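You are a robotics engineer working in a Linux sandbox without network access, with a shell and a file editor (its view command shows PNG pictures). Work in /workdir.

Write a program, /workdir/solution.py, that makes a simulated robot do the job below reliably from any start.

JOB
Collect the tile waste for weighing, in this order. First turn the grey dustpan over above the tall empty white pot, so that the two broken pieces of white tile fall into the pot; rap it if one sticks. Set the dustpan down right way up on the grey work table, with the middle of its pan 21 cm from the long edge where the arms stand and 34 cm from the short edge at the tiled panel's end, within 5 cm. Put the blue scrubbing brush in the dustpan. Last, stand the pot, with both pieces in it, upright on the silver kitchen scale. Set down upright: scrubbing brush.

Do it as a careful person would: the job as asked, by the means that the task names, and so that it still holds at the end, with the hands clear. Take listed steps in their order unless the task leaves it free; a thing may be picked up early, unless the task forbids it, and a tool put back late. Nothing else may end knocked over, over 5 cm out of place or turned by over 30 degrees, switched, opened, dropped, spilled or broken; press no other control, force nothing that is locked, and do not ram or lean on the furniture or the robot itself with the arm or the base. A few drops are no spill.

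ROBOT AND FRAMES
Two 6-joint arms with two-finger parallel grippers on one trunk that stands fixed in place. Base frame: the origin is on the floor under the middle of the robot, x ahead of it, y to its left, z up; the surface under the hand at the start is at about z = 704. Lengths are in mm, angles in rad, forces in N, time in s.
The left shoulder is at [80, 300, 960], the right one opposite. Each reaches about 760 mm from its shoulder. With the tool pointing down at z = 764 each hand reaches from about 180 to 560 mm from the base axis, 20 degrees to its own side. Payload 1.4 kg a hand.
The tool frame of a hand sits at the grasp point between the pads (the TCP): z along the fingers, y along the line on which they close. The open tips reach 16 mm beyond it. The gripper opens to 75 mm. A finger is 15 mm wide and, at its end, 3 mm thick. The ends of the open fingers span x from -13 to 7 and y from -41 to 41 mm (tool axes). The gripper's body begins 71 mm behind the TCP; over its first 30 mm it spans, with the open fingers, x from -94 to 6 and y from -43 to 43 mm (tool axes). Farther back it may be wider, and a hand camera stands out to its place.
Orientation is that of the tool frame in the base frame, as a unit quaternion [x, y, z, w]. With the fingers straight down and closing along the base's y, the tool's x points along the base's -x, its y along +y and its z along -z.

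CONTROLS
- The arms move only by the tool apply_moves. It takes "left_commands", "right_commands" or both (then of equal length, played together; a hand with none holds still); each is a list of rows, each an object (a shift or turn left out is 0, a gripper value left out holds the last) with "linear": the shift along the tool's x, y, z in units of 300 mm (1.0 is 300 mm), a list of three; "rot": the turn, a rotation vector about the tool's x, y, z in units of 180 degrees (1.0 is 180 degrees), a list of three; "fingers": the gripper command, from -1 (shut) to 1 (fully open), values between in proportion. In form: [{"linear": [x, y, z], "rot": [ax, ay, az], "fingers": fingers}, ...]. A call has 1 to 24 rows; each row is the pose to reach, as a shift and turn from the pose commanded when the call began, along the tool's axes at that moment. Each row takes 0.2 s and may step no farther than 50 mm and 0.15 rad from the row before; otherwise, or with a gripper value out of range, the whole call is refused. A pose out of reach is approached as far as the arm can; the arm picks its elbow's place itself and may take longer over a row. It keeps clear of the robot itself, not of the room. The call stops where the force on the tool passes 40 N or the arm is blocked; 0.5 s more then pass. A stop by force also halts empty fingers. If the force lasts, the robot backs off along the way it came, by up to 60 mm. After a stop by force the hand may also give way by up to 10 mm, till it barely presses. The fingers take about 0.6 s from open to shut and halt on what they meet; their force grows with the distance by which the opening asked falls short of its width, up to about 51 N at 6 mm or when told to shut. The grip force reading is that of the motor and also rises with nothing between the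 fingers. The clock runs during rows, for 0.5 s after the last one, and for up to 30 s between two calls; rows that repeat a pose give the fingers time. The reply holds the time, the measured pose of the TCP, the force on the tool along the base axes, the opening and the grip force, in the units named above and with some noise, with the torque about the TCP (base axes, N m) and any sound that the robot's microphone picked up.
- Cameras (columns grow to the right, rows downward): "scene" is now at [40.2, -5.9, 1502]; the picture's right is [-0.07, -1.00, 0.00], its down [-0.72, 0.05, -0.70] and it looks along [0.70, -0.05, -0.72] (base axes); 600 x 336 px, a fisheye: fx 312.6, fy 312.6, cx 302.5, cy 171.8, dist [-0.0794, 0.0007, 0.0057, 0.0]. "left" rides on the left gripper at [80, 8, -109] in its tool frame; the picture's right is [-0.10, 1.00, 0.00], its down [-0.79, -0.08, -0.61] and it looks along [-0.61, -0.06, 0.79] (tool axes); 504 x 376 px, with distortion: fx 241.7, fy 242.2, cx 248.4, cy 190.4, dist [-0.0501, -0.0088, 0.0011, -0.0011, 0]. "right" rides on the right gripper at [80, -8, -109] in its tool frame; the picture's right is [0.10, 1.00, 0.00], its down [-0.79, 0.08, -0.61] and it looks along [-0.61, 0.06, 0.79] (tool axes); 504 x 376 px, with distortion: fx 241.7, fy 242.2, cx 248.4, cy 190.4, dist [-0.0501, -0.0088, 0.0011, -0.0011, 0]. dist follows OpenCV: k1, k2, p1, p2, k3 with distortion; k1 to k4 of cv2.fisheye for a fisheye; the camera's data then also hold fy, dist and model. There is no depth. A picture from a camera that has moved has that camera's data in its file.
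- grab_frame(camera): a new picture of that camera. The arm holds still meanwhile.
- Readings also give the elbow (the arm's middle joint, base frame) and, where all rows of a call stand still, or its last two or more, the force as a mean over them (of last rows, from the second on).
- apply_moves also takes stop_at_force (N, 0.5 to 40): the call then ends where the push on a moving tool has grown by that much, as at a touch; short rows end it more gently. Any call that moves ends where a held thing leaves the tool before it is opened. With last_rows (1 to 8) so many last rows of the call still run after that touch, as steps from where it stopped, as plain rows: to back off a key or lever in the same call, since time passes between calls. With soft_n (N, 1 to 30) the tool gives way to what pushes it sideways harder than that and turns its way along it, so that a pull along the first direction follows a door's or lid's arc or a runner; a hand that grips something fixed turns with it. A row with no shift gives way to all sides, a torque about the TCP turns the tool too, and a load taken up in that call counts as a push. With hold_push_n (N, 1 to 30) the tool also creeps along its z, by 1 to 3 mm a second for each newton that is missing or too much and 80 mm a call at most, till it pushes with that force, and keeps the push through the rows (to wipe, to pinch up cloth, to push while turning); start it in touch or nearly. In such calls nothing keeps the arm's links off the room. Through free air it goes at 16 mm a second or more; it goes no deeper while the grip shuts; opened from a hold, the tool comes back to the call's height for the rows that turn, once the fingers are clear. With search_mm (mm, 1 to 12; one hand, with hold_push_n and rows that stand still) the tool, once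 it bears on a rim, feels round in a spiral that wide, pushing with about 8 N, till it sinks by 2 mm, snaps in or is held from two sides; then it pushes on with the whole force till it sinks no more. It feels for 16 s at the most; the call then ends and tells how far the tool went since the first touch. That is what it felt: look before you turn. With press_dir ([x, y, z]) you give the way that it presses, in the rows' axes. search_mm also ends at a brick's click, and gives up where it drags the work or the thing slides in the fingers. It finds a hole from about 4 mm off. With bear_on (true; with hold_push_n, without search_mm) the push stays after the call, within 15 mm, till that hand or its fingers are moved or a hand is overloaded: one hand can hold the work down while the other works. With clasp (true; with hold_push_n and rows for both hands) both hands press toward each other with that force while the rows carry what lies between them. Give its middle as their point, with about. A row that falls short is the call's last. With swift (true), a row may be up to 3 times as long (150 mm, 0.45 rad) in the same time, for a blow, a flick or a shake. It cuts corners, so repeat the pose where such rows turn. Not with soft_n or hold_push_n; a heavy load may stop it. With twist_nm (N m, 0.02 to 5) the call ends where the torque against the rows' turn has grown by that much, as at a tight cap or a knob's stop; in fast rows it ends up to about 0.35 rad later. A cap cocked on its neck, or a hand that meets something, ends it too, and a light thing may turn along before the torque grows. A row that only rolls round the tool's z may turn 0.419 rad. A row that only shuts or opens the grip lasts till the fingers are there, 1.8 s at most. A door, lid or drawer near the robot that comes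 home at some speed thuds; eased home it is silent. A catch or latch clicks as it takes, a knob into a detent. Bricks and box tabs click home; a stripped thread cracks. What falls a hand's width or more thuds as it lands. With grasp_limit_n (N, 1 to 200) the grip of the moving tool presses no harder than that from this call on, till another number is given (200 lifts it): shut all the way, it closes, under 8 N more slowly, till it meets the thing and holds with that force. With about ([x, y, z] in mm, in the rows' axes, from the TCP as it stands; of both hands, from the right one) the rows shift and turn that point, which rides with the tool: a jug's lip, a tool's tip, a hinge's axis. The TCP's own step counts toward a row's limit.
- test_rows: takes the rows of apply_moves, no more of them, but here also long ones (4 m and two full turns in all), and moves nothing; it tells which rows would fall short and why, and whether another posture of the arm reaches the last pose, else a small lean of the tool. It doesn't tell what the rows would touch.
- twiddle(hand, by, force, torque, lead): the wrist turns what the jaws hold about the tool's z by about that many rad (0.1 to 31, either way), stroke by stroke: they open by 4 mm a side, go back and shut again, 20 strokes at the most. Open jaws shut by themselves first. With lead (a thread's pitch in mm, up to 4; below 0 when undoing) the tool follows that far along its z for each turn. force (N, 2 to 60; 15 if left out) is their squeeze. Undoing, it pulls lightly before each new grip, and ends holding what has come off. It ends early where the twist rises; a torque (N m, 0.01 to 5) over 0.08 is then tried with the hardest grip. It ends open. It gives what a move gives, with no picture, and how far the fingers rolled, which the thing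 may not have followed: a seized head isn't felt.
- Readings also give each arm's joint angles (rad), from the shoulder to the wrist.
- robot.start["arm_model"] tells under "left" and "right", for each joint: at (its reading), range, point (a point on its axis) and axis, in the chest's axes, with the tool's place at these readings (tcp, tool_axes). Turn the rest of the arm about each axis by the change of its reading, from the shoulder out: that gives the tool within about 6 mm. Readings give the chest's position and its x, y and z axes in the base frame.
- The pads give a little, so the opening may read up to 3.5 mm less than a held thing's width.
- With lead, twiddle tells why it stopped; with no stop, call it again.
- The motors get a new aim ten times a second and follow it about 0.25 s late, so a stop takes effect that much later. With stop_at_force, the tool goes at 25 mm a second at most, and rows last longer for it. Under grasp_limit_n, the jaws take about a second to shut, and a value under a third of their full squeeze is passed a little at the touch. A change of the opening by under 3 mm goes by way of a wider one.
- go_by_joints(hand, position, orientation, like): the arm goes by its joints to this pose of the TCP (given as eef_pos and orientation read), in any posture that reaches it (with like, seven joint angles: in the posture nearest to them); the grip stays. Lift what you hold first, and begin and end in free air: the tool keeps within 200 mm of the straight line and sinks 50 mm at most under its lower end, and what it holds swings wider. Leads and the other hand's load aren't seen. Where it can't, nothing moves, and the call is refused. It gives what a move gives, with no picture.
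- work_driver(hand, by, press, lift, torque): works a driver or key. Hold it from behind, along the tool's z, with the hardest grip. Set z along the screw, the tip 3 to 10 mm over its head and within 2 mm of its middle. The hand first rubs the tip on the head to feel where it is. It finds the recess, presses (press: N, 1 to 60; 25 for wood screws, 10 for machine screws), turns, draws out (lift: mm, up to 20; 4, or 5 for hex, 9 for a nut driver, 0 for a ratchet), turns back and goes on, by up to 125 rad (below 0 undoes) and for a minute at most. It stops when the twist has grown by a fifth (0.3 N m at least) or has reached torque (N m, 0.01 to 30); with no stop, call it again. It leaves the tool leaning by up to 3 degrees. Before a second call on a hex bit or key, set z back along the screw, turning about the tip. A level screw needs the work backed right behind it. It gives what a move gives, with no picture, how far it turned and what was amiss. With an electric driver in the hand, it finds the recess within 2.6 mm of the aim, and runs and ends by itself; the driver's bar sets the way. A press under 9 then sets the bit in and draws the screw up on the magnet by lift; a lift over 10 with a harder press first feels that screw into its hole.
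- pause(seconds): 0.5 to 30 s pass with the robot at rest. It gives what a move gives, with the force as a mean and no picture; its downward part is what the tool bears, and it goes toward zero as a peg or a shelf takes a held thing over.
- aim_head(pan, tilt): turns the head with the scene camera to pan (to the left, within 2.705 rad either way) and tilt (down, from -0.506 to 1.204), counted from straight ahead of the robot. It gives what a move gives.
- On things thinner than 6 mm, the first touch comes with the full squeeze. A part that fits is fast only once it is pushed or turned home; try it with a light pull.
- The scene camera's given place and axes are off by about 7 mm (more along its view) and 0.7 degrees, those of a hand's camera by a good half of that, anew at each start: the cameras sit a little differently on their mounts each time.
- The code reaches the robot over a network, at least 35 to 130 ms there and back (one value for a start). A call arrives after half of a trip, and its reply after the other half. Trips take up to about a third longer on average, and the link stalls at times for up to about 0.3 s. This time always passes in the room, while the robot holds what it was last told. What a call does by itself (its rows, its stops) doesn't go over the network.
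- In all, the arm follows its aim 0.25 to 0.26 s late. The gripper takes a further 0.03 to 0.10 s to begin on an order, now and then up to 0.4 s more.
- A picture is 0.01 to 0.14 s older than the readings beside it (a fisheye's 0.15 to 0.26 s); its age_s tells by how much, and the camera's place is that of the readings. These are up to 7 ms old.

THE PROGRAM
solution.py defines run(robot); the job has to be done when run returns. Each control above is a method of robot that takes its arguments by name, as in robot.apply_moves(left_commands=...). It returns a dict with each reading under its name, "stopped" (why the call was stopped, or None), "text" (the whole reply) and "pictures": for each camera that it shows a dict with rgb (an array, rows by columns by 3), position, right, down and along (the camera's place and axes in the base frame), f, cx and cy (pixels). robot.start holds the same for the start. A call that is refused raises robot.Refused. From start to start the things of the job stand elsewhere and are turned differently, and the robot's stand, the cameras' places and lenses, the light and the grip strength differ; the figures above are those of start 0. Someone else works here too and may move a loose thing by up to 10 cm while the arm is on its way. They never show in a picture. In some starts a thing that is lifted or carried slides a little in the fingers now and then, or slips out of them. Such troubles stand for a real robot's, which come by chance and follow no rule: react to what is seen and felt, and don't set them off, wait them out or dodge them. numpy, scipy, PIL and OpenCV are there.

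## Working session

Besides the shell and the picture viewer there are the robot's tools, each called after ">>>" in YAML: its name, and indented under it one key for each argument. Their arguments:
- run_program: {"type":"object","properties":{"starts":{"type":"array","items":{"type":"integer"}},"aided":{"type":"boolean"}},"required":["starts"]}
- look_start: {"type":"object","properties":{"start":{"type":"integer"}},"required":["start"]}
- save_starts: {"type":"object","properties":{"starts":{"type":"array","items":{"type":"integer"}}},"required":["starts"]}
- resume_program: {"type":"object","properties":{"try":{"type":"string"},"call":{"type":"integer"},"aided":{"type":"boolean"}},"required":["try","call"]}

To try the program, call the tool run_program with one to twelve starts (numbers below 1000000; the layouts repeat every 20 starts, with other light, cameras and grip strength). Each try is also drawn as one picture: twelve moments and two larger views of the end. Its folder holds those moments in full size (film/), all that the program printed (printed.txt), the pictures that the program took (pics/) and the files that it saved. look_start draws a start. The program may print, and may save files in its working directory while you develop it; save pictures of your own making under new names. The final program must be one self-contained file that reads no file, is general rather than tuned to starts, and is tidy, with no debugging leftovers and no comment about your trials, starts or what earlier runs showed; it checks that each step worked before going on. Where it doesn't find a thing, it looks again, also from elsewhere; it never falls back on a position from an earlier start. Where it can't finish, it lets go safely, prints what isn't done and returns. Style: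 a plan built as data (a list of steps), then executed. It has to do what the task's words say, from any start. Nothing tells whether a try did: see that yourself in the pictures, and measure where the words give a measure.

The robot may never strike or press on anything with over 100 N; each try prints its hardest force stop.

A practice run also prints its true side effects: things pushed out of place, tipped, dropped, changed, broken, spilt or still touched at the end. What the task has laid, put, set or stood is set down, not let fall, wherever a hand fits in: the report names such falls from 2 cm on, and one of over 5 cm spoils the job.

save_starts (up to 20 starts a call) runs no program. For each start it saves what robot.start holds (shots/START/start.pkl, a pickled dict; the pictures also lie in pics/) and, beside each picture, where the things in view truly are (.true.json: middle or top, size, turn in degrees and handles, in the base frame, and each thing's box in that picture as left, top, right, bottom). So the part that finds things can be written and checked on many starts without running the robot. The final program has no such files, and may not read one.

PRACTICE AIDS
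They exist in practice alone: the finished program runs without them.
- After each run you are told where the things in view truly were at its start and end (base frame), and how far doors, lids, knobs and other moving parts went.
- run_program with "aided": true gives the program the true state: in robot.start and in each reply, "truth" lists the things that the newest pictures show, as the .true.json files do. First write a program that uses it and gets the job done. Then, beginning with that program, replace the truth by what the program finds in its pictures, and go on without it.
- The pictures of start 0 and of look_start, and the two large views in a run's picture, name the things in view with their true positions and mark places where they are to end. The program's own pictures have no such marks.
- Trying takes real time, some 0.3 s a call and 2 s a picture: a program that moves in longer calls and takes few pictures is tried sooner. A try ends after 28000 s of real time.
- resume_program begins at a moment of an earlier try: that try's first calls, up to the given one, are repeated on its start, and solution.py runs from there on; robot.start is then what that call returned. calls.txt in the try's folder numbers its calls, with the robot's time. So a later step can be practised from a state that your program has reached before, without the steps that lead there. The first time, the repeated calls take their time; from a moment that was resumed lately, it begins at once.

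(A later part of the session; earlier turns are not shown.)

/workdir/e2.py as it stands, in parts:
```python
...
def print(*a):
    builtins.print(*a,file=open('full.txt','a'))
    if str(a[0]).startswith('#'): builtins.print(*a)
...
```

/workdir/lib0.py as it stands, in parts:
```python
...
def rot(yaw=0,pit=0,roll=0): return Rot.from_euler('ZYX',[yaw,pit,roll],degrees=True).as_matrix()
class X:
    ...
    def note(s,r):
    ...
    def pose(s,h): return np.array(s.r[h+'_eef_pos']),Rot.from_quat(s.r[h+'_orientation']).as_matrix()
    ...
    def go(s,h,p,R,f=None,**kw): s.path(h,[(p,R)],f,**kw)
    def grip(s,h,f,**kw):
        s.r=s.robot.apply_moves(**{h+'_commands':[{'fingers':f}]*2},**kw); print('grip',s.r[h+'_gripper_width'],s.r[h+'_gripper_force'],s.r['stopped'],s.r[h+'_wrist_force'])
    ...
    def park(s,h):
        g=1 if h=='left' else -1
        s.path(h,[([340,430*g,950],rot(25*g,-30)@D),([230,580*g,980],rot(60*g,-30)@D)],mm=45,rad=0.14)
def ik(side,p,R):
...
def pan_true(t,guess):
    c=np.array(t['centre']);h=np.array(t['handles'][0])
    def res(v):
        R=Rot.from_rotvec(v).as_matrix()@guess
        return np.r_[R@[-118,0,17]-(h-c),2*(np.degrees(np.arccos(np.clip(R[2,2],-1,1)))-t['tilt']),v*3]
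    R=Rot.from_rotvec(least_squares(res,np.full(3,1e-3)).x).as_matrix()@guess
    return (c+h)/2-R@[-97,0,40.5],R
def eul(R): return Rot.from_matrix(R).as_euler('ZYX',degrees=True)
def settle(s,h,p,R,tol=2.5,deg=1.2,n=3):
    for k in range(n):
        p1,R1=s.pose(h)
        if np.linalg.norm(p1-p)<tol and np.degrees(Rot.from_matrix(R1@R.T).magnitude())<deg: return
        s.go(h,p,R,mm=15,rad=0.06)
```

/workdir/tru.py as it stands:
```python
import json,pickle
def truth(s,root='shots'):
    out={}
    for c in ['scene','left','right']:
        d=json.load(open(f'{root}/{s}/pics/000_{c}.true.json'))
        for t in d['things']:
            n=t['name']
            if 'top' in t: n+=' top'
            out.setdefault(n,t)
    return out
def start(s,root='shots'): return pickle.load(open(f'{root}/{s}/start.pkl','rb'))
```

```bash
cd /workdir && cat > s7.py <<'EOF'
from tru import *; from ik2 import *
np.set_printoptions(precision=2,suppress=True,linewidth=200)
T=[truth(s) for s in range(20)]
G=np.array([-35,121,25.]); P=np.array([118,-118,12.])
keys=np.array([(-8,0,55),(-3,30,45),(5,65,35),(15,72,15),(22,75,5),(28,77,0),(35,80,-3),(40,95,5),(45,110,10),(48,128,15)],float)
ys=np.arange(-70,50,5)
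pots=[np.r_[t['mixing pot']['centre'][:2],834] for t in T]
for a in (-15,-30,-45):
    Rg=rot(0,a)@D
    print('alpha',a,'grasp',np.array([ik(1,np.r_[t['dustpan top']['top'][:2],704]+G+[0,0,h],Rg)[1] for t in T for h in (0,70)]).min())
    for i in (0,3,5,13,14,18):
        pot=pots[i]; az=np.degrees(np.arctan2(pot[1]-300,pot[0]-60))
        R=rot(az+ys[:,None],keys[None,:,0],keys[None,:,1]); p=pot+keys[:,2,None]*[0,0,1]+R@(G-P)
        q,m=ik(1,p,R@Rg); b=m.min(1).argmax()
        print(i,'az %.0f'%az,'best',ys[b],m[b],'per-key best',ys[m.argmax(0)],m.max(0).min().round(2))
EOF
python3 s7.py
```

```text
alpha -15 grasp 0.6662781244728273
0 az -41 best -40 [-0.66  0.52  0.77  0.63  0.54  0.47  0.36 -0.04 -0.43 -0.72] per-key best [ 15 -15 -30 -35 -35 -35 -35 -20 -70   5] -0.37
3 az -50 best -20 [-1.09 -0.56 -0.15 -0.42 -0.67 -0.92 -1.18 -0.72 -0.37 -0.82] per-key best [ 35  20 -35 -55 -70 -70 -70 -40 -30 -15] -0.15
5 az -41 best -45 [-0.72  0.53  0.7   0.57  0.48  0.4   0.3  -0.07 -0.42 -0.69] per-key best [ 15 -15 -30 -35 -35 -35 -35 -20 -70   5] -0.37
13 az -47 best -20 [-1.06 -0.54 -0.13 -0.4  -0.65 -0.9  -1.15 -0.7  -0.35 -0.82] per-key best [ 35  20 -35 -55 -70 -70 -70 -40 -25 -15] -0.17
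14 az -38 best -30 [-0.59  0.38  0.84  0.65  0.56  0.5   0.44  0.03 -0.45 -0.78] per-key best [ 25 -10 -30 -35 -35 -35 -30 -20  -5   0] -0.05
18 az -55 best -25 [-0.62 -0.04  0.75  0.57  0.46 -0.08 -0.28  0.08 -0.47 -0.81] per-key best [ 30  -5 -30 -35 -35 -35 -40 -25 -10   0] -0.27
alpha -30 grasp 0.7328176072166355
0 az -41 best 0 [ 1.13  1.05  0.51  0.42  0.34 -0.   -0.3  -0.3   0.16 -0.46] per-key best [  0 -10 -20 -25 -25 -25 -25 -15  -5  15] -0.02
3 az -50 best -20 [-0.66 -0.17  0.67 -0.06 -0.32 -0.58 -0.87 -0.6  -0.26 -0.51] per-key best [ 20   5 -25 -40 -55 -70 -70 -45 -25 -10] -0.15
5 az -41 best 0 [ 1.07  1.05  0.5   0.41  0.36  0.13 -0.18 -0.2   0.15 -0.46] per-key best [  0 -10 -20 -25 -25 -25 -25 -20  -5  15] -0.09
13 az -47 best -20 [-0.64 -0.15  0.7  -0.04 -0.3  -0.56 -0.85 -0.58 -0.24 -0.51] per-key best [ 20   5 -25 -45 -55 -70 -70 -40 -25 -10] -0.13
14 az -38 best -5 [ 1.06  1.04  0.61  0.49  0.46 -0.12 -0.43 -0.32  0.14 -0.49] per-key best [  5  -5 -20 -25 -25 -25 -25 -15  -5  10] -0.07
18 az -55 best -10 [ 0.87  0.98  0.71  0.58  0.37 -0.19 -0.5  -0.33 -0.01 -0.5 ] per-key best [  5  -5 -20 -20 -20 -25 -35 -20 -10   5] -0.12
alpha -45 grasp 0.5017991169321605
0 az -41 best 0 [0.88 0.87 0.71 0.62 0.6  0.61 0.37 0.2  0.42 0.03] per-key best [ -5 -15 -10 -10 -15 -10 -10 -10   0  10] 0.27
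3 az -50 best -25 [-0.57 -0.02  0.82  0.68 -0.02 -0.27 -0.56 -0.35 -0.07 -0.36] per-key best [ 10   5 -10 -25 -40 -50 -65 -45 -25 -10] -0.2
5 az -41 best 0 [0.83 0.81 0.7  0.61 0.6  0.6  0.45 0.48 0.41 0.06] per-key best [ -5 -20 -10 -15 -15 -15 -10 -10   0  10] 0.28
13 az -47 best -25 [-0.55  0.03  0.82  0.68  0.08 -0.25 -0.54 -0.33 -0.05 -0.36] per-key best [ 10   5 -10 -20 -40 -50 -65 -40 -25 -10] -0.18
14 az -38 best -5 [ 0.94  1.1   0.85  0.73  0.7   0.68 -0.09 -0.09  0.31 -0.11] per-key best [  0 -15 -10 -10 -10 -10 -20 -15  -5   5] 0.06
18 az -55 best -10 [ 0.92  1.31  0.98  0.84  0.8   0.47 -0.21 -0.16  0.17 -0.19] per-key best [  0 -10 -10 -10 -10 -20 -30 -20 -10   0] -0.06
```

```bash
cd /workdir && cat > e3.py <<'EOF'
import builtins
def print(*a):
    builtins.print(*a,file=open('full.txt','a'))
    if str(a[0]).startswith('#'): builtins.print(*a)
def run(robot):
    s=X(robot); S=('dustpan',)
    def pic(c,tag):
        t=s.pic(c,S); s.log[-1]['tag']=tag; return t
    s.r=robot.aim_head(pan=0,tilt=1.1); s.park('right'); s.park('left'); pic('scene','survey')
    def pan():
        o,Rp=pan_true(s.truth['dustpan'],rot(s.truth['dustpan']['yaw'])); o[2]=704
        return o,rot(s.truth['dustpan']['yaw'])
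    for G,a,f in GRIPS:
        G=np.array(G,float); Rg=rot(0,a)@D
        for k in range(3):
            o,Rp=pan(); s.go('left',o+Rp@(G+[-10,0,60]),Rp@Rg,f,mm=45,rad=0.14); pic('left','pre')
            if np.linalg.norm(pan()[0]-o)<5: break
        s.go('left',o+Rp@G,Rp@Rg,mm=15); settle(s,'left',o+Rp@G,Rp@Rg); pic('left','at')
        s.grip('left',-1,grasp_limit_n=200); w=s.r['left_gripper_width']
        p,R=s.pose('left'); out=[]
        for d in ([10,0,60],[0,0,160],[-30,-80,170],[-30,0,170],[-30,-80,200],[0,0,160],[0,0,60]):
            s.go('left',p+d,(rot(0,-10) if G[1]==0 else rot(0,0,-8))@R,mm=20); pic('left','hold')
            p1,R1=s.pose('left'); t=s.truth['dustpan']; o1,Rq=pan_true(t,R1@Rg.T)
            e=eul(Rq.T@R1@D); g=Rq.T@(p1-o1); out.append(f"w{s.r['left_gripper_width']:.0f} ({e[0]:.0f},{e[1]:.0f}) {g[0]:.0f},{g[2]:.0f}")
        print('#',G,a,w,s.r['left_gripper_force'],' | '.join(out))
        s.go('left',p+[0,0,-10],R,mm=10); s.grip('left',f,grasp_limit_n=200); p1,R1=s.pose('left'); s.go('left',p1+[-10,0,70],R1,mm=20); pic('left','after')
GRIPS=[((-35,121,25),-30,0.),((-102,0,46),-45,.6)]
EOF
cat lib0.py e3.py > solution.py
```

```text
(no output)
```

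>>> run_program:
  starts: [5,8,3]
  aided: true

```text
start 5: the program ran to its end; ended at 53 s after 56 calls; force stops 0; side effects: none; picture: runs/011_start5/film.png
truly, at the start (base frame, mm): dustpan middle [442.0, 256.0, 736.0], turned 0.0 degrees; mixing pot middle [429.0, -19.0, 769.0], turned -42.0 degrees; broken tile piece middle [550.0, 213.0, 714.0], turned -90.0 degrees; broken tile piece middle [462.0, 221.0, 711.0], turned -90.0 degrees; work table front strip top [380.0, -20.0, 704.0], turned -90.0 degrees; scrubbing brush middle [503.0, 505.0, 746.0], turned 85.0 degrees; dustpan top [480.0, 256.0, 709.0], turned 0.0 degrees; kitchen scale pan top [398.0, -214.0, 722.0], turned -90.0 degrees; kitchen scale middle [380.0, -214.0, 713.0], turned -90.0 degrees; kitchen scale tare button middle [294.0, -269.0, 723.0], slid to -0.0 (shut 0.0, open 2.0); rubber mallet middle [600.0, -124.0, 733.0], turned -87.0 degrees; tiling sponge middle [630.0, 475.0, 727.0]; notched spreader middle [600.0, -574.0, 739.0], turned -86.0 degrees; suction lifter middle [380.0, -690.0, 760.0], turned -90.0 degrees
truly, at the end (base frame, mm): dustpan middle [441.0, 307.0, 736.0], turned -9.0 degrees; mixing pot middle [429.0, -19.0, 769.0], turned -42.0 degrees; broken tile piece middle [629.0, 201.0, 708.0], turned -99.0 degrees; broken tile piece middle [530.0, 214.0, 712.0], turned -90.0 degrees; work table front strip top [380.0, -20.0, 704.0], turned -90.0 degrees; scrubbing brush middle [503.0, 506.0, 746.0], turned 85.0 degrees; dustpan top [479.0, 301.0, 709.0], turned -9.0 degrees; kitchen scale pan top [398.0, -214.0, 722.0], turned -90.0 degrees; lifter lever middle [359.0, -690.0, 766.0], turned to 48.0 degrees (shut 48.0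, open 0.0); suction lifter middle [380.0, -690.0, 760.0], turned -90.0 degrees; tiling sponge middle [635.0, 475.0, 727.0]; grout float middle [380.0, -870.0, 739.0], turned -98.0 degrees; notched spreader middle [600.0, -574.0, 739.0], turned -86.0 degrees
truly, parts that move: kitchen scale tare button slides from 0 (shut) to 2 (open) mm: -0 at the start, -0 to -0 on the way, -0 at the end; lifter lever turns from 48 (shut) to 0 (open) degrees: 48 at the start, 48 to 48 on the way, 48 at the end
# [-35. 121.  25.] -30 2.6 43.9 w3 (2,-30) -35,26 | w0 (-0,-33) -5,190 | w0 (0,-33) -6,190 | w0 (-0,-30) -38,184 | w0 (-1,-30) -44,198 | w0 (0,-29) -18,181 | w0 (-1,-30) -6,79
# [-102.    0.   46.] -45 21.6 57.5 w22 (2,-47) -100,45 | w22 (2,-49) -100,46 | w22 (1,-59) -98,48 | w22 (9,-77) -97,47 | w22 (6,-77) -97,49 | w22 (7,-77) -97,48 | w22 (17,-77) -96,46

start 8: the program ran to its end; ended at 55 s after 52 calls; force stops 0; side effects: none; picture: runs/011_start8/film.png
truly, at the start (base frame, mm): dustpan middle [507.0, 50.0, 736.0], turned 0.0 degrees; mixing pot middle [448.0, -222.0, 769.0], turned 39.0 degrees; broken tile piece middle [615.0, 7.0, 714.0], turned -90.0 degrees; broken tile piece middle [527.0, 15.0, 711.0], turned -90.0 degrees; work table front strip top [480.0, -120.0, 704.0], turned -90.0 degrees; scrubbing brush middle [554.0, 377.0, 746.0], turned 155.0 degrees; dustpan top [545.0, 50.0, 709.0], turned 0.0 degrees; kitchen scale pan top [463.0, -420.0, 722.0], turned -90.0 degrees; kitchen scale middle [445.0, -420.0, 713.0], turned -90.0 degrees; kitchen scale tare button middle [359.0, -475.0, 723.0], slid to -0.0 (shut 0.0, open 2.0); rubber mallet middle [665.0, -330.0, 733.0], turned -87.0 degrees; tiling sponge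 middle [730.0, 375.0, 727.0]
truly, at the end (base frame, mm): dustpan middle [529.0, 48.0, 736.0], turned 0.0 degrees; mixing pot middle [448.0, -222.0, 769.0], turned 39.0 degrees; broken tile piece middle [635.0, 6.0, 714.0], turned -90.0 degrees; broken tile piece middle [549.0, 14.0, 711.0], turned -90.0 degrees; work table front strip top [480.0, -120.0, 704.0], turned -90.0 degrees; scrubbing brush middle [554.0, 377.0, 746.0], turned 155.0 degrees; kitchen scale pan top [463.0, -420.0, 722.0], turned -90.0 degrees; kitchen scale tare button middle [359.0, -475.0, 723.0], slid to -0.0 (shut 0.0, open 2.0); kitchen scale middle [445.0, -420.0, 713.0], turned -90.0 degrees; lifter lever middle [459.0, -790.0, 766.0], turned to 48.0 degrees (shut 48.0, open 0.0); suction lifter middle [480.0, -790.0, 760.0], turned -90.0 degrees; tiling sponge middle [730.0, 375.0, 727.0]
truly, parts that move: kitchen scale tare button slides from 0 (shut) to 2 (open) mm: -0 at the start, -0 to -0 on the way, -0 at the end; lifter lever turns from 48 (shut) to 0 (open) degrees: 48 at the start, 48 to 48 on the way, 48 at the end
# [-35. 121.  25.] -30 2.6 52.0 w3 (-0,-31) -32,27 | w3 (-1,-30) -32,30 | w3 (-0,-31) -33,30 | w3 (-0,-30) -33,28 | w3 (-0,-30) -34,29 | w3 (-0,-31) -32,27 | w3 (-0,-31) -32,27
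# [-102.    0.   46.] -45 21.6 51.9 w22 (0,-47) -100,50 | w22 (2,-48) -99,52 | w22 (1,-49) -100,52 | w22 (3,-50) -99,51 | w22 (-1,-51) -101,52 | w22 (2,-52) -99,52 | w22 (0,-52) -99,49

start 3: the program ran to its end; ended at 54 s after 53 calls; force stops 0; side effects: none; picture: runs/011_start3/film.png
truly, at the start (base frame, mm): dustpan middle [542.0, 15.0, 736.0], turned 0.0 degrees; mixing pot middle [500.0, -222.0, 769.0], turned 32.0 degrees; broken tile piece middle [650.0, -28.0, 714.0], turned -90.0 degrees; broken tile piece middle [562.0, -20.0, 711.0], turned -90.0 degrees; work table front strip top [480.0, -120.0, 704.0], turned -90.0 degrees; scrubbing brush middle [478.0, 392.0, 746.0], turned -26.0 degrees; dustpan top [580.0, 15.0, 709.0], turned 0.0 degrees; kitchen scale pan top [498.0, -455.0, 722.0], turned -90.0 degrees; kitchen scale middle [480.0, -455.0, 713.0], turned -90.0 degrees; kitchen scale tare button middle [394.0, -510.0, 723.0], slid to -0.0 (shut 0.0, open 2.0); tiling sponge middle [730.0, 375.0, 727.0]; rubber mallet middle [700.0, -365.0, 733.0], turned -87.0 degrees
truly, at the end (base frame, mm): dustpan middle [571.0, 25.0, 736.0], turned 3.0 degrees; mixing pot middle [500.0, -222.0, 769.0], turned 32.0 degrees; broken tile piece middle [678.0, -10.0, 714.0], turned -87.0 degrees; broken tile piece middle [593.0, -8.0, 711.0], turned -86.0 degrees; work table front strip top [480.0, -120.0, 704.0], turned -90.0 degrees; kitchen scale pan top [498.0, -455.0, 722.0], turned -90.0 degrees; kitchen scale tare button middle [394.0, -510.0, 723.0], slid to -0.0 (shut 0.0, open 2.0); kitchen scale middle [480.0, -455.0, 713.0], turned -90.0 degrees; lifter lever middle [459.0, -790.0, 766.0], turned to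 48.0 degrees (shut 48.0, open 0.0); suction lifter middle [480.0, -790.0, 760.0], turned -90.0 degrees; tiling sponge middle [730.0, 375.0, 727.0]
truly, parts that move: kitchen scale tare button slides from 0 (shut) to 2 (open) mm: -0 at the start, -0 to -0 on the way, -0 at the end; lifter lever turns from 48 (shut) to 0 (open) degrees: 48 at the start, 48 to 48 on the way, 48 at the end
# [-35. 121.  25.] -30 2.8 52.3 w3 (-5,-31) -29,28 | w3 (-5,-31) -30,29 | w3 (-4,-30) -32,26 | w3 (-4,-31) -30,27 | w3 (-4,-31) -32,28 | w3 (-4,-31) -30,26 | w3 (-5,-31) -30,27
# [-102.    0.   46.] -45 21.8 51.6 w22 (-2,-48) -104,48 | w22 (-2,-51) -103,48 | w22 (-4,-52) -105,47 | w22 (-3,-53) -103,47 | w22 (-3,-54) -105,47 | w22 (-1,-54) -103,47 | w22 (-3,-54) -104,46
```

```bash
cd /workdir && cut -c1-260 runs/011_start5/full.txt | sed -n 3,24p; python3 -c "
import pickle
L=pickle.load(open('runs/011_start5/log.pkl','rb'))
for i,e in enumerate(L): print(i,e['tag'],e['r']['time_s'],e['r']['left_gripper_width'],e['r']['left_gripper_force'],e['r']['stopped'], e['truth'].get('dustpan',{}).get('centre'))
print(L[4]['r']['text'])
"
```

```text
    scene dustpan [442.0, 256.0, 736.0] y0.0 t0 [[324.0, 256.0, 753.0]]
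left to [435. 377. 789.] err [-2.8  1.2 -0.8] [0.  0.3 0.4] None t 9.2 F [-4.6, -0.8, 1.5] [0.04, 0.12, 0.09] w 38.2 []
    left dustpan [442.0, 256.0, 736.0] y0.0 t0 [[324.0, 256.0, 753.0]]
left to [445. 377. 729.] err [ 3.4 -0.2  1.5] [ 0.1 -0.1 -0.1] None t 11.0 F [-3.0, 0.5, 3.0] [-0.02, 0.07, -0.04] w 38.2 []
left to [445. 377. 729.] err [4.4 0.5 2.1] [-0.2 -0.5 -0.2] None t 11.8 F [1.3, 0.6, 1.2] [0.05, 0.01, 0.02] w 38.2 []
left to [445. 377. 729.] err [-2.  -1.6 -1.2] [-0.2 -0.1 -0.2] None t 12.6 F [1.4, 0.7, 1.6] [0.01, 0.09, -0.01] w 38.2 []
left to [445. 377. 729.] err [-1.9 -0.7 -1. ] [-0.3  0.3  0.1] None t 13.3 F [-3.1, -1.2, 1.6] [-0.01, -0.03, -0.04] w 38.2 []
    left dustpan [442.0, 256.0, 736.0] y0.0 t0 [[324.0, 256.0, 753.0]]
grip 2.6 57.0 None [-1.1, -0.3, 1.2]
left to [453.4 376.9 787.9] err [-14.9   6.5 -18.8] [2.4 4.  0.2] None t 16.0 F [1.7, -0.2, -4.7] [0.53, 0.15, -0.01] w 2.6 []
    left dustpan [435.0, 266.0, 786.0] y-1.0 t7 [[318.0, 270.0, 812.0]]
left to [443.4 376.9 887.9] err [ 7.2  2.1 14.4] [-1.8 -3.7 -0.2] None t 17.9 F [2.6, 1.9, -1.3] [0.09, -0.07, -0.03] w 0.0 []
    left dustpan [418.0, 306.0, 754.0] y-3.0 t9 [[299.0, 309.0, 771.0]]
left to [413.4 296.9 897.9] err [36.2 81.3  4.8] [-1.9 -3.7 -0.1] stopped in row 1 (left hand): the held thing left the tool; the commanded pose is now the measured one t 18.7 F [-3.4, -1.0, -0.3] [0.05, -0.03, 0.02] w 0.0 []
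    left dustpan [418.0, 306.0, 754.0] y-3.0 t9 [[299.0, 309.0, 771.0]]
left to [413.4 376.9 897.9] err [ 4.1 -0.5 -1. ] [-0.3 -0.3 -0. ] None t 19.8 F [3.8, 0.5, 1.3] [-0.03, -0.01, 0.02] w 0.0 []
    left dustpan [418.0, 306.0, 754.0] y-3.0 t9 [[299.0, 309.0, 771.0]]
left to [413.4 296.9 927.9] err [-1.6  2.5 -4.7] [-0.1 -0.  -0.3] None t 21.5 F [2.5, 0.5, -0.5] [-0.01, -0.03, -0.07] w 0.0 []
    left dustpan [418.0, 306.0, 754.0] y-3.0 t9 [[299.0, 309.0, 771.0]]
left to [443.4 376.9 887.9] err [-5.7 -2.3  6.1] [0.6 0.8 0.6] None t 23.2 F [-6.0, -2.6, -0.5] [0.03, 0.08, 0.02] w 0.0 []
    left dustpan [418.0, 306.0, 754.0] y-3.0 t9 [[299.0, 309.0, 771.0]]
left to [443.4 376.9 787.9] err [6.1 1.7 2.7] [ 0.3 -0.5 -0.1] None t 25.0 F [-0.6, 0.4, 2.7] [-0.02, 0.16, 0.03] w 0.0 []
0 survey 6.4 75.1 0.0 None [442.0, 256.0, 736.0]
1 pre 9.2 38.2 0.0 None [442.0, 256.0, 736.0]
2 at 13.3 38.2 0.1 None [442.0, 256.0, 736.0]
3 hold 16.0 2.6 57.2 None [435.0, 266.0, 786.0]
4 hold 17.9 0.0 43.4 None [418.0, 306.0, 754.0]
5 hold 18.7 0.0 43.5 stopped in row 1 (left hand): the held thing left the tool; the commanded pose is now the measured one [418.0, 306.0, 754.0]
6 hold 19.8 0.0 43.9 None [418.0, 306.0, 754.0]
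7 hold 21.5 0.0 43.8 None [418.0, 306.0, 754.0]
8 hold 23.2 0.0 44.2 None [418.0, 306.0, 754.0]
9 hold 25.0 0.0 43.9 None [418.0, 306.0, 754.0]
10 after 30.1 38.0 0.0 None [430.0, 309.0, 736.0]
11 pre 31.4 59.9 0.0 None [430.0, 309.0, 736.0]
12 at 35.5 59.9 0.1 None [430.0, 309.0, 736.0]
13 hold 38.2 21.6 56.7 None [419.0, 307.0, 779.0]
14 hold 40.0 21.6 57.4 None [413.0, 304.0, 889.0]
15 hold 41.7 21.5 57.1 None [392.0, 230.0, 892.0]
16 hold 43.2 21.6 56.8 None [390.0, 304.0, 891.0]
17 hold 44.7 21.6 57.6 None [381.0, 230.0, 909.0]
18 hold 46.4 21.6 56.3 None [414.0, 306.0, 876.0]
19 hold 48.3 21.6 57.5 None [442.0, 307.0, 793.0]Traceback (most recent call last):
  File "<string>", line 4, in <module>
    for i,e in enumerate(L): print(i,e['tag'],e['r']['time_s'],e['r']['left_gripper_width'],e['r']['left_gripper_force'],e['r']['stopped'], e['truth'].get('dustpan',{}).get('centre'))
                                     ~^^^^^^^
KeyError: 'tag'
```

```bash
cd /workdir && cat > e4.py <<'EOF'
import builtins
def print(*a):
    builtins.print(*a,file=open('full.txt','a'))
    if str(a[0]).startswith('#'): builtins.print(*a)
def run(robot):
    s=X(robot)
    def pic(c,tag):
        t=s.pic(c); s.log[-1]['tag']=tag; return t
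    s.r=robot.aim_head(pan=0,tilt=1.1); s.park('right'); s.park('left'); pic('scene','survey')
    def pan():
        o,Rp=pan_true(s.truth['dustpan'],rot(s.truth['dustpan']['yaw'])); o[2]=704
        return o+Rp@[-35,121,25],Rp@rot(0,-30)@D
    def brush():
        b=s.truth['scrubbing brush']; c=np.array(b['handles'][0])+[0,0,0]
        opts=[(rot(b['yaw']+f,a)@D,a) for f in (0,180) for a in (0,-10,-20,10)]
        R,a=max(opts,key=lambda o:min(0.25,ik(1,c,o[0])[1],ik(1,c+[0,0,70],o[0])[1])-abs(o[1])*0.002)
        return c,R
    def pot():
        c=np.array(s.truth['mixing pot']['centre']); c[2]=818
        y=np.degrees(np.arctan2(c[1]+300,c[0]-60))-8
        return c+rot(y)@[0,-64,0],rot(y,-20)@D
    for name,h,fn,f,top in [('dustpan','left',pan,0.,160),('scrubbing brush','left',brush,.9,70),('mixing pot','right',pot,.3,50)]:
        for k in range(3):
            p,R=fn(); s.go(h,p+[0,0,100],R,f,mm=45,rad=0.14); pic(h,name+' hover')
            for z in (70,45,20):
                s.go(h,p+[0,0,z],R,mm=20); s.note(s.r)
                if np.linalg.norm(fn()[0]-p)>5: print('# moved',name,z,fn()[0]-p); break
            else: break
        s.go(h,p,R,mm=15); settle(s,h,p,R,n=1); pic(h,name+' at')
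        s.grip(h,-1); s.note(s.r); t0=s.r['time_s']
        def rel():
            p1,R1=s.pose(h); t=s.truth[name]
            return np.r_[R1.T@(np.array(t['centre'])-p1),R1.T@(np.array(t.get('handles',[t['centre']])[0])-p1)]
        a=rel(); ev=[]
        for d in [[0,0,z] for z in np.arange(30,top+21,20)]+[[-30,-40*(k%2),top+20] for k in range(8)]+[[0,0,top+20],[0,0,50]]:
            s.go(h,p+d,(rot(0,0,-6) if name=='dustpan' else rot())@R,mm=20); s.note(s.r); b=rel(); t=s.truth[name]
            if np.abs(b-a).max()>5 and d[2]>30 or s.r[h+'_gripper_width']<1: ev.append(f"t{s.r['time_s']-t0:.1f} z{d[2]} {np.round((b-a)[:3])} tilt{t['tilt']} foot{t['foot_top_z'][0]-704:.0f} w{s.r[h+'_gripper_width']}")
            a=b
            if s.r[h+'_gripper_width']<1: break
        if ev: print('#',name,ev,[ (n,s.truth[n]['centre']) for n in ('tri','quad','dustpan top') if name=='dustpan'])
        if s.r[h+'_gripper_width']>=1: s.go(h,p+[0,0,-5],R,mm=10)
        s.grip(h,f); p1,R1=s.pose(h); s.go(h,p1+[0,0,100],R1,mm=30)
        if name!='dustpan': s.park(h); pic('scene','after')
EOF
cat lib0.py e4.py > solution.py
```

```text
(no output)
```

>>> run_program:
  starts: [5,3,21,22,23,24,26,27]
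  aided: true

```text
start 5: the program crashed; ended at 35 s after 30 calls; force stops 0; side effects: dustpan is still touched; picture: runs/012_start5/film.png
truly, at the start (base frame, mm): dustpan middle [442.0, 256.0, 736.0], turned 0.0 degrees; mixing pot middle [429.0, -19.0, 769.0], turned -42.0 degrees; broken tile piece middle [550.0, 213.0, 714.0], turned -90.0 degrees; broken tile piece middle [462.0, 221.0, 711.0], turned -90.0 degrees; work table front strip top [380.0, -20.0, 704.0], turned -90.0 degrees; scrubbing brush middle [503.0, 505.0, 746.0], turned 85.0 degrees; dustpan top [480.0, 256.0, 709.0], turned 0.0 degrees; kitchen scale pan top [398.0, -214.0, 722.0], turned -90.0 degrees; kitchen scale middle [380.0, -214.0, 713.0], turned -90.0 degrees; kitchen scale tare button middle [294.0, -269.0, 723.0], slid to -0.0 (shut 0.0, open 2.0); rubber mallet middle [600.0, -124.0, 733.0], turned -87.0 degrees; tiling sponge middle [630.0, 475.0, 727.0]; notched spreader middle [600.0, -574.0, 739.0], turned -86.0 degrees; suction lifter middle [380.0, -690.0, 760.0], turned -90.0 degrees
truly, at the end (base frame, mm): dustpan middle [444.0, 255.0, 800.0], turned -2.0 degrees; mixing pot middle [429.0, -19.0, 769.0], turned -42.0 degrees; broken tile piece middle [546.0, 207.0, 765.0], turned -91.0 degrees; broken tile piece middle [459.0, 218.0, 775.0], turned -92.0 degrees; work table front strip top [380.0, -20.0, 704.0], turned -90.0 degrees; scrubbing brush middle [503.0, 505.0, 746.0], turned 85.0 degrees; dustpan top [477.0, 251.0, 767.0], turned -2.0 degrees; kitchen scale pan top [398.0, -214.0, 722.0], turned -90.0 degrees; tiling sponge middle [630.0, 475.0, 727.0]; lifter lever middle [359.0, -690.0, 766.0], turned to 48.0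 degrees (shut 48.0, open 0.0); suction lifter middle [380.0, -690.0, 760.0], turned -90.0 degrees; grout float middle [380.0, -870.0, 739.0], turned -98.0 degrees; notched spreader middle [600.0, -574.0, 739.0], turned -86.0 degrees
truly, parts that move: kitchen scale tare button slides from 0 (shut) to 2 (open) mm: -0 at the start, -0 to -0 on the way, -0 at the end; lifter lever turns from 48 (shut) to 0 (open) degrees: 48 at the start, 48 to 48 on the way, 48 at the end
Traceback (most recent call last):
  File "solution.py", line 115, in run
    if ev: print('#',name,ev,[ (n,s.truth[n]['centre']) for n in ('tri','quad','dustpan top') if name=='dustpan'])
                                  ~~~~~~~~~~^^^^^^^^^^
KeyError: 'centre'

start 3: the program ran to its end; ended at 100 s after 86 calls; force stops 0; side effects: none; picture: runs/012_start3/film.png
truly, at the start (base frame, mm): dustpan middle [542.0, 15.0, 736.0], turned 0.0 degrees; mixing pot middle [500.0, -222.0, 769.0], turned 32.0 degrees; broken tile piece middle [650.0, -28.0, 714.0], turned -90.0 degrees; broken tile piece middle [562.0, -20.0, 711.0], turned -90.0 degrees; work table front strip top [480.0, -120.0, 704.0], turned -90.0 degrees; scrubbing brush middle [478.0, 392.0, 746.0], turned -26.0 degrees; dustpan top [580.0, 15.0, 709.0], turned 0.0 degrees; kitchen scale pan top [498.0, -455.0, 722.0], turned -90.0 degrees; kitchen scale middle [480.0, -455.0, 713.0], turned -90.0 degrees; kitchen scale tare button middle [394.0, -510.0, 723.0], slid to -0.0 (shut 0.0, open 2.0); tiling sponge middle [730.0, 375.0, 727.0]; rubber mallet middle [700.0, -365.0, 733.0], turned -87.0 degrees
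truly, at the end (base frame, mm): dustpan middle [554.0, 18.0, 736.0], turned 3.0 degrees; mixing pot middle [506.0, -231.0, 769.0], turned 28.0 degrees; broken tile piece middle [665.0, -15.0, 714.0], turned -84.0 degrees; broken tile piece middle [576.0, -15.0, 711.0], turned -86.0 degrees; work table front strip top [480.0, -120.0, 704.0], turned -90.0 degrees; scrubbing brush middle [480.0, 390.0, 746.0], turned -22.0 degrees; dustpan top [592.0, 20.0, 709.0], turned 3.0 degrees; kitchen scale pan top [498.0, -455.0, 722.0], turned -90.0 degrees; kitchen scale tare button middle [394.0, -510.0, 723.0], slid to -0.0 (shut 0.0, open 2.0); kitchen scale middle [480.0, -455.0, 713.0], turned -90.0 degrees; lifter lever middle [459.0, -790.0, 766.0], turned to 48.0 degrees (shut 48.0, open 0.0); suction lifter middle [480.0, -790.0, 760.0], turned -90.0 degrees
truly, parts that move: kitchen scale tare button slides from 0 (shut) to 2 (open) mm: -0 at the start, -0 to -0 on the way, -0 at the end; lifter lever turns from 48 (shut) to 0 (open) degrees: 48 at the start, 48 to 48 on the way, 48 at the end

start 21: the program ran to its end; ended at 104 s after 86 calls; force stops 0; side effects: none; picture: runs/012_start21/film.png
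truly, at the start (base frame, mm): dustpan middle [542.0, 70.0, 736.0], turned 0.0 degrees; mixing pot middle [516.0, -196.0, 769.0], turned -126.0 degrees; broken tile piece middle [650.0, 27.0, 714.0], turned -90.0 degrees; broken tile piece middle [562.0, 35.0, 711.0], turned -90.0 degrees; work table front strip top [480.0, -70.0, 704.0], turned -90.0 degrees; scrubbing brush middle [520.0, 443.0, 746.0], turned 116.0 degrees; dustpan top [580.0, 70.0, 709.0], turned 0.0 degrees; kitchen scale pan top [498.0, -400.0, 722.0], turned -90.0 degrees; kitchen scale middle [480.0, -400.0, 713.0], turned -90.0 degrees; kitchen scale tare button middle [394.0, -455.0, 723.0], slid to -0.0 (shut 0.0, open 2.0); rubber mallet middle [700.0, -310.0, 733.0], turned -87.0 degrees; tiling sponge middle [730.0, 425.0, 727.0]
truly, at the end (base frame, mm): dustpan middle [553.0, 65.0, 736.0], turned 1.0 degrees; mixing pot middle [536.0, -171.0, 769.0], turned -128.0 degrees; broken tile piece middle [661.0, 26.0, 714.0], turned -89.0 degrees; broken tile piece middle [575.0, 31.0, 711.0], turned -88.0 degrees; work table front strip top [480.0, -70.0, 704.0], turned -90.0 degrees; scrubbing brush middle [525.0, 444.0, 746.0], turned 118.0 degrees; dustpan top [591.0, 66.0, 709.0], turned 1.0 degrees; kitchen scale pan top [498.0, -400.0, 722.0], turned -90.0 degrees; kitchen scale tare button middle [394.0, -455.0, 723.0], slid to -0.0 (shut 0.0, open 2.0); lifter lever middle [459.0, -740.0, 766.0], turned to 48.0 degrees (shut 48.0, open 0.0); suction lifter middle [480.0, -740.0, 760.0], turned -90.0 degrees; kitchen scale middle [480.0, -400.0, 713.0], turned -90.0 degrees
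truly, parts that move: kitchen scale tare button slides from 0 (shut) to 2 (open) mm: -0 at the start, -0 to -0 on the way, -0 at the end; lifter lever turns from 48 (shut) to 0 (open) degrees: 48 at the start, 48 to 48 on the way, 48 at the end
# mixing pot ['t13.7 z50 [  1. -56.  29.] tilt32 foot-19 w3.7'] []

start 22: the program ran to its end; ended at 96 s after 86 calls; force stops 0; side effects: none; picture: runs/012_start22/film.png
truly, at the start (base frame, mm): dustpan middle [442.0, 148.0, 736.0], turned 0.0 degrees; mixing pot middle [438.0, -151.0, 769.0], turned 176.0 degrees; broken tile piece middle [550.0, 105.0, 714.0], turned -90.0 degrees; broken tile piece middle [462.0, 113.0, 711.0], turned -90.0 degrees; work table front strip top [380.0, -70.0, 704.0], turned -90.0 degrees; scrubbing brush middle [320.0, 444.0, 746.0], turned -31.0 degrees; dustpan top [480.0, 148.0, 709.0], turned 0.0 degrees; kitchen scale pan top [398.0, -322.0, 722.0], turned -90.0 degrees; kitchen scale middle [380.0, -322.0, 713.0], turned -90.0 degrees; kitchen scale tare button middle [294.0, -377.0, 723.0], slid to -0.0 (shut 0.0, open 2.0); rubber mallet middle [600.0, -232.0, 733.0], turned -87.0 degrees; tiling sponge middle [630.0, 425.0, 727.0]; notched spreader middle [600.0, -624.0, 739.0], turned -86.0 degrees
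truly, at the end (base frame, mm): dustpan middle [440.0, 145.0, 736.0], turned -4.0 degrees; mixing pot middle [445.0, -149.0, 769.0], turned 168.0 degrees; broken tile piece middle [543.0, 95.0, 714.0], turned -94.0 degrees; broken tile piece middle [460.0, 109.0, 711.0], turned -93.0 degrees; work table front strip top [380.0, -70.0, 704.0], turned -90.0 degrees; scrubbing brush middle [321.0, 444.0, 746.0], turned -34.0 degrees; dustpan top [478.0, 142.0, 709.0], turned -4.0 degrees; kitchen scale pan top [398.0, -322.0, 722.0], turned -90.0 degrees; lifter lever middle [359.0, -740.0, 766.0], turned to 48.0 degrees (shut 48.0, open 0.0); suction lifter middle [380.0, -740.0, 760.0], turned -90.0 degrees; kitchen scale middle [380.0, -322.0, 713.0], turned -90.0 degrees
truly, parts that move: kitchen scale tare button slides from 0 (shut) to 2 (open) mm: -0 at the start, -0 to -0 on the way, -0 at the end; lifter lever turns from 48 (shut) to 0 (open) degrees: 48 at the start, 48 to 48 on the way, 48 at the end

start 23: the program ran to its end; ended at 109 s after 93 calls; force stops 0; side effects: none; picture: runs/012_start23/film.png
truly, at the start (base frame, mm): dustpan middle [542.0, 15.0, 736.0], turned 0.0 degrees; mixing pot middle [500.0, -222.0, 769.0], turned 32.0 degrees; broken tile piece middle [650.0, -28.0, 714.0], turned -90.0 degrees; broken tile piece middle [562.0, -20.0, 711.0], turned -90.0 degrees; work table front strip top [480.0, -120.0, 704.0], turned -90.0 degrees; scrubbing brush middle [478.0, 392.0, 746.0], turned -26.0 degrees; dustpan top [580.0, 15.0, 709.0], turned 0.0 degrees; kitchen scale pan top [498.0, -455.0, 722.0], turned -90.0 degrees; kitchen scale middle [480.0, -455.0, 713.0], turned -90.0 degrees;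 kitchen scale tare button middle [394.0, -510.0, 723.0], slid to -0.0 (shut 0.0, open 2.0); rubber mallet middle [700.0, -365.0, 733.0], turned -87.0 degrees; tiling sponge middle [730.0, 375.0, 727.0]
truly, at the end (base frame, mm): dustpan middle [550.0, 19.0, 736.0], turned 3.0 degrees; mixing pot middle [508.0, -230.0, 769.0], turned 29.0 degrees; broken tile piece middle [662.0, -15.0, 714.0], turned -85.0 degrees; broken tile piece middle [576.0, -14.0, 711.0], turned -83.0 degrees; work table front strip top [480.0, -120.0, 704.0], turned -90.0 degrees; scrubbing brush middle [458.0, 301.0, 746.0], turned -22.0 degrees; dustpan top [588.0, 21.0, 709.0], turned 3.0 degrees; kitchen scale pan top [498.0, -455.0, 722.0], turned -90.0 degrees; kitchen scale tare button middle [394.0, -510.0, 723.0], slid to -0.0 (shut 0.0, open 2.0); kitchen scale middle [480.0, -455.0, 713.0], turned -90.0 degrees; lifter lever middle [459.0, -790.0, 766.0], turned to 48.0 degrees (shut 48.0, open 0.0); suction lifter middle [480.0, -790.0, 760.0], turned -90.0 degrees
truly, parts that move: kitchen scale tare button slides from 0 (shut) to 2 (open) mm: -0 at the start, -0 to -0 on the way, -0 at the end; lifter lever turns from 48 (shut) to 0 (open) degrees: 48 at the start, 48 to 48 on the way, 48 at the end
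# moved scrubbing brush 70 [ -7. -27.   0.]
# moved scrubbing brush 70 [-15. -64.   0.]

start 24: the program ran to its end; ended at 98 s after 87 calls; force stops 0; side effects: none; picture: runs/012_start24/film.png
truly, at the start (base frame, mm): dustpan middle [476.0, 150.0, 736.0], turned 0.0 degrees; mixing pot middle [442.0, -82.0, 769.0], turned 146.0 degrees; broken tile piece middle [584.0, 107.0, 714.0], turned -90.0 degrees; broken tile piece middle [496.0, 115.0, 711.0], turned -90.0 degrees; work table front strip top [380.0, -20.0, 704.0], turned -90.0 degrees; scrubbing brush middle [354.0, 495.0, 746.0], turned 179.0 degrees; dustpan top [514.0, 150.0, 709.0], turned 0.0 degrees; kitchen scale pan top [432.0, -320.0, 722.0], turned -90.0 degrees; kitchen scale middle [414.0, -320.0, 713.0], turned -90.0 degrees; kitchen scale tare button middle [328.0, -375.0, 723.0], slid to -0.0 (shut 0.0, open 2.0); rubber mallet middle [634.0, -230.0, 733.0], turned -87.0 degrees; tiling sponge middle [630.0, 475.0, 727.0]; notched spreader middle [600.0, -574.0, 739.0], turned -86.0 degrees; lifter lever middle [359.0, -690.0, 766.0], turned to 48.0 degrees (shut 48.0, open 0.0); suction lifter middle [380.0, -690.0, 760.0], turned -90.0 degrees
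truly, at the end (base frame, mm): dustpan middle [482.0, 144.0, 736.0], turned 0.0 degrees; mixing pot middle [450.0, -79.0, 769.0], turned 143.0 degrees; broken tile piece middle [590.0, 102.0, 714.0], turned -90.0 degrees; broken tile piece middle [503.0, 109.0, 711.0], turned -90.0 degrees; work table front strip top [380.0, -20.0, 704.0], turned -90.0 degrees; scrubbing brush middle [356.0, 500.0, 746.0], turned -179.0 degrees; dustpan top [520.0, 144.0, 709.0], turned 0.0 degrees; kitchen scale pan top [432.0, -320.0, 722.0], turned -90.0 degrees; lifter lever middle [359.0, -690.0, 766.0], turned to 48.0 degrees (shut 48.0, open 0.0); suction lifter middle [380.0, -690.0, 760.0], turned -90.0 degrees; grout float middle [380.0, -870.0, 739.0], turned -98.0 degrees; kitchen scale middle [414.0, -320.0, 713.0], turned -90.0 degrees; notched spreader middle [600.0, -574.0, 739.0], turned -86.0 degrees
truly, parts that move: kitchen scale tare button slides from 0 (shut) to 2 (open) mm: -0 at the start, -0 to -0 on the way, -0 at the end; lifter lever turns from 48 (shut) to 0 (open) degrees: 48 at the start, 48 to 48 on the way, 48 at the end

start 26: the program ran to its end; ended at 100 s after 86 calls; force stops 0; side effects: none; picture: runs/012_start26/film.png
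truly, at the start (base frame, mm): dustpan middle [542.0, 197.0, 736.0], turned 0.0 degrees; mixing pot middle [498.0, -72.0, 769.0], turned 143.0 degrees; broken tile piece middle [650.0, 154.0, 714.0], turned -90.0 degrees; broken tile piece middle [562.0, 162.0, 711.0], turned -90.0 degrees; work table front strip top [480.0, -70.0, 704.0], turned -90.0 degrees; scrubbing brush middle [509.0, 456.0, 746.0], turned 118.0 degrees; dustpan top [580.0, 197.0, 709.0], turned 0.0 degrees; kitchen scale pan top [498.0, -273.0, 722.0], turned -90.0 degrees; kitchen scale tare button middle [394.0, -328.0, 723.0], slid to -0.0 (shut 0.0, open 2.0); kitchen scale middle [480.0, -273.0, 713.0], turned -90.0 degrees; rubber mallet middle [700.0, -183.0, 733.0], turned -87.0 degrees; tiling sponge middle [730.0, 425.0, 727.0]
truly, at the end (base frame, mm): dustpan middle [546.0, 195.0, 736.0], turned 0.0 degrees; mixing pot middle [507.0, -77.0, 769.0], turned 142.0 degrees; broken tile piece middle [654.0, 152.0, 714.0], turned -90.0 degrees; broken tile piece middle [567.0, 160.0, 711.0], turned -90.0 degrees; scrubbing brush middle [510.0, 458.0, 746.0], turned 118.0 degrees; dustpan top [584.0, 195.0, 709.0], turned 0.0 degrees; kitchen scale pan top [498.0, -273.0, 722.0], turned -90.0 degrees; lifter lever middle [459.0, -740.0, 766.0], turned to 48.0 degrees (shut 48.0, open 0.0); suction lifter middle [480.0, -740.0, 760.0], turned -90.0 degrees
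truly, parts that move: kitchen scale tare button slides from 0 (shut) to 2 (open) mm: -0 at the start, -0 to -0 on the way, -0 at the end; lifter lever turns from 48 (shut) to 0 (open) degrees: 48 at the start, 48 to 48 on the way, 48 at the end

start 27: the program crashed; ended at 35 s after 30 calls; force stops 0; side effects: dustpan is still touched; picture: runs/012_start27/film.png
truly, at the start (base frame, mm): dustpan middle [475.0, 100.0, 736.0], turned 0.0 degrees; mixing pot middle [436.0, -132.0, 769.0], turned 167.0 degrees; broken tile piece middle [583.0, 57.0, 714.0], turned -90.0 degrees; broken tile piece middle [495.0, 65.0, 711.0], turned -90.0 degrees; work table front strip top [380.0, -70.0, 704.0], turned -90.0 degrees; scrubbing brush middle [329.0, 386.0, 746.0], turned -167.0 degrees; dustpan top [513.0, 100.0, 709.0], turned 0.0 degrees; kitchen scale pan top [431.0, -370.0, 722.0], turned -90.0 degrees; kitchen scale middle [413.0, -370.0, 713.0], turned -90.0 degrees; kitchen scale tare button middle [327.0, -425.0, 723.0], slid to -0.0 (shut 0.0, open 2.0); rubber mallet middle [633.0, -280.0, 733.0], turned -87.0 degrees; tiling sponge middle [630.0, 425.0, 727.0]; notched spreader middle [600.0, -624.0, 739.0], turned -86.0 degrees
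truly, at the end (base frame, mm): dustpan middle [482.0, 99.0, 783.0], turned 1.0 degrees; mixing pot middle [436.0, -132.0, 769.0], turned 167.0 degrees; broken tile piece middle [586.0, 57.0, 751.0], turned -89.0 degrees; broken tile piece middle [499.0, 63.0, 760.0], turned -90.0 degrees; work table front strip top [380.0, -70.0, 704.0], turned -90.0 degrees; scrubbing brush middle [329.0, 386.0, 746.0], turned -167.0 degrees; dustpan top [516.0, 97.0, 752.0], turned 1.0 degrees; kitchen scale pan top [431.0, -370.0, 722.0], turned -90.0 degrees; tiling sponge middle [630.0, 425.0, 727.0]; lifter lever middle [359.0, -740.0, 766.0], turned to 48.0 degrees (shut 48.0, open 0.0); suction lifter middle [380.0, -740.0, 760.0], turned -90.0 degrees; kitchen scale middle [413.0, -370.0, 713.0], turned -90.0 degrees; notched spreader middle [600.0, -624.0, 739.0], turned -86.0 degrees
truly, parts that move: kitchen scale tare button slides from 0 (shut) to 2 (open) mm: -0 at the start, -0 to -0 on the way, -0 at the end; lifter lever turns from 48 (shut) to 0 (open) degrees: 48 at the start, 48 to 48 on the way, 48 at the end
Traceback (most recent call last):
  File "solution.py", line 115, in run
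    if ev: print('#',name,ev,[ (n,s.truth[n]['centre']) for n in ('tri','quad','dustpan top') if name=='dustpan'])
                                  ~~~~~~~~~~^^^^^^^^^^
KeyError: 'centre'
```

```bash
cd /workdir && python3 - <<'EOF'
s=open('e4.py').read()
s=s.replace("for n in ('tri','quad','dustpan top')","for n in ('tri','quad','dustpan')").replace("c[2]=818","c[2]=795").replace("rot(y)@[0,-64,0]","rot(y)@[0,-61,0]").replace("for k in range(8)]","for k in range(24)]").replace("[-35,121,25]","[-35,121,22]").replace("np.abs(b-a).max()>5 and d[2]>30","np.abs(b-a).max()>6 and d[2]>30").replace("+[0,0,0]\n","+[0,0,-5]\n").replace("{np.round((b-a)[:3])}","{np.round(s.pose(h)[1]@(b-a)[:3])}")
open('e4.py','w').write(s)
EOF
cat lib0.py e4.py > solution.py
```

```text
(no output)
```

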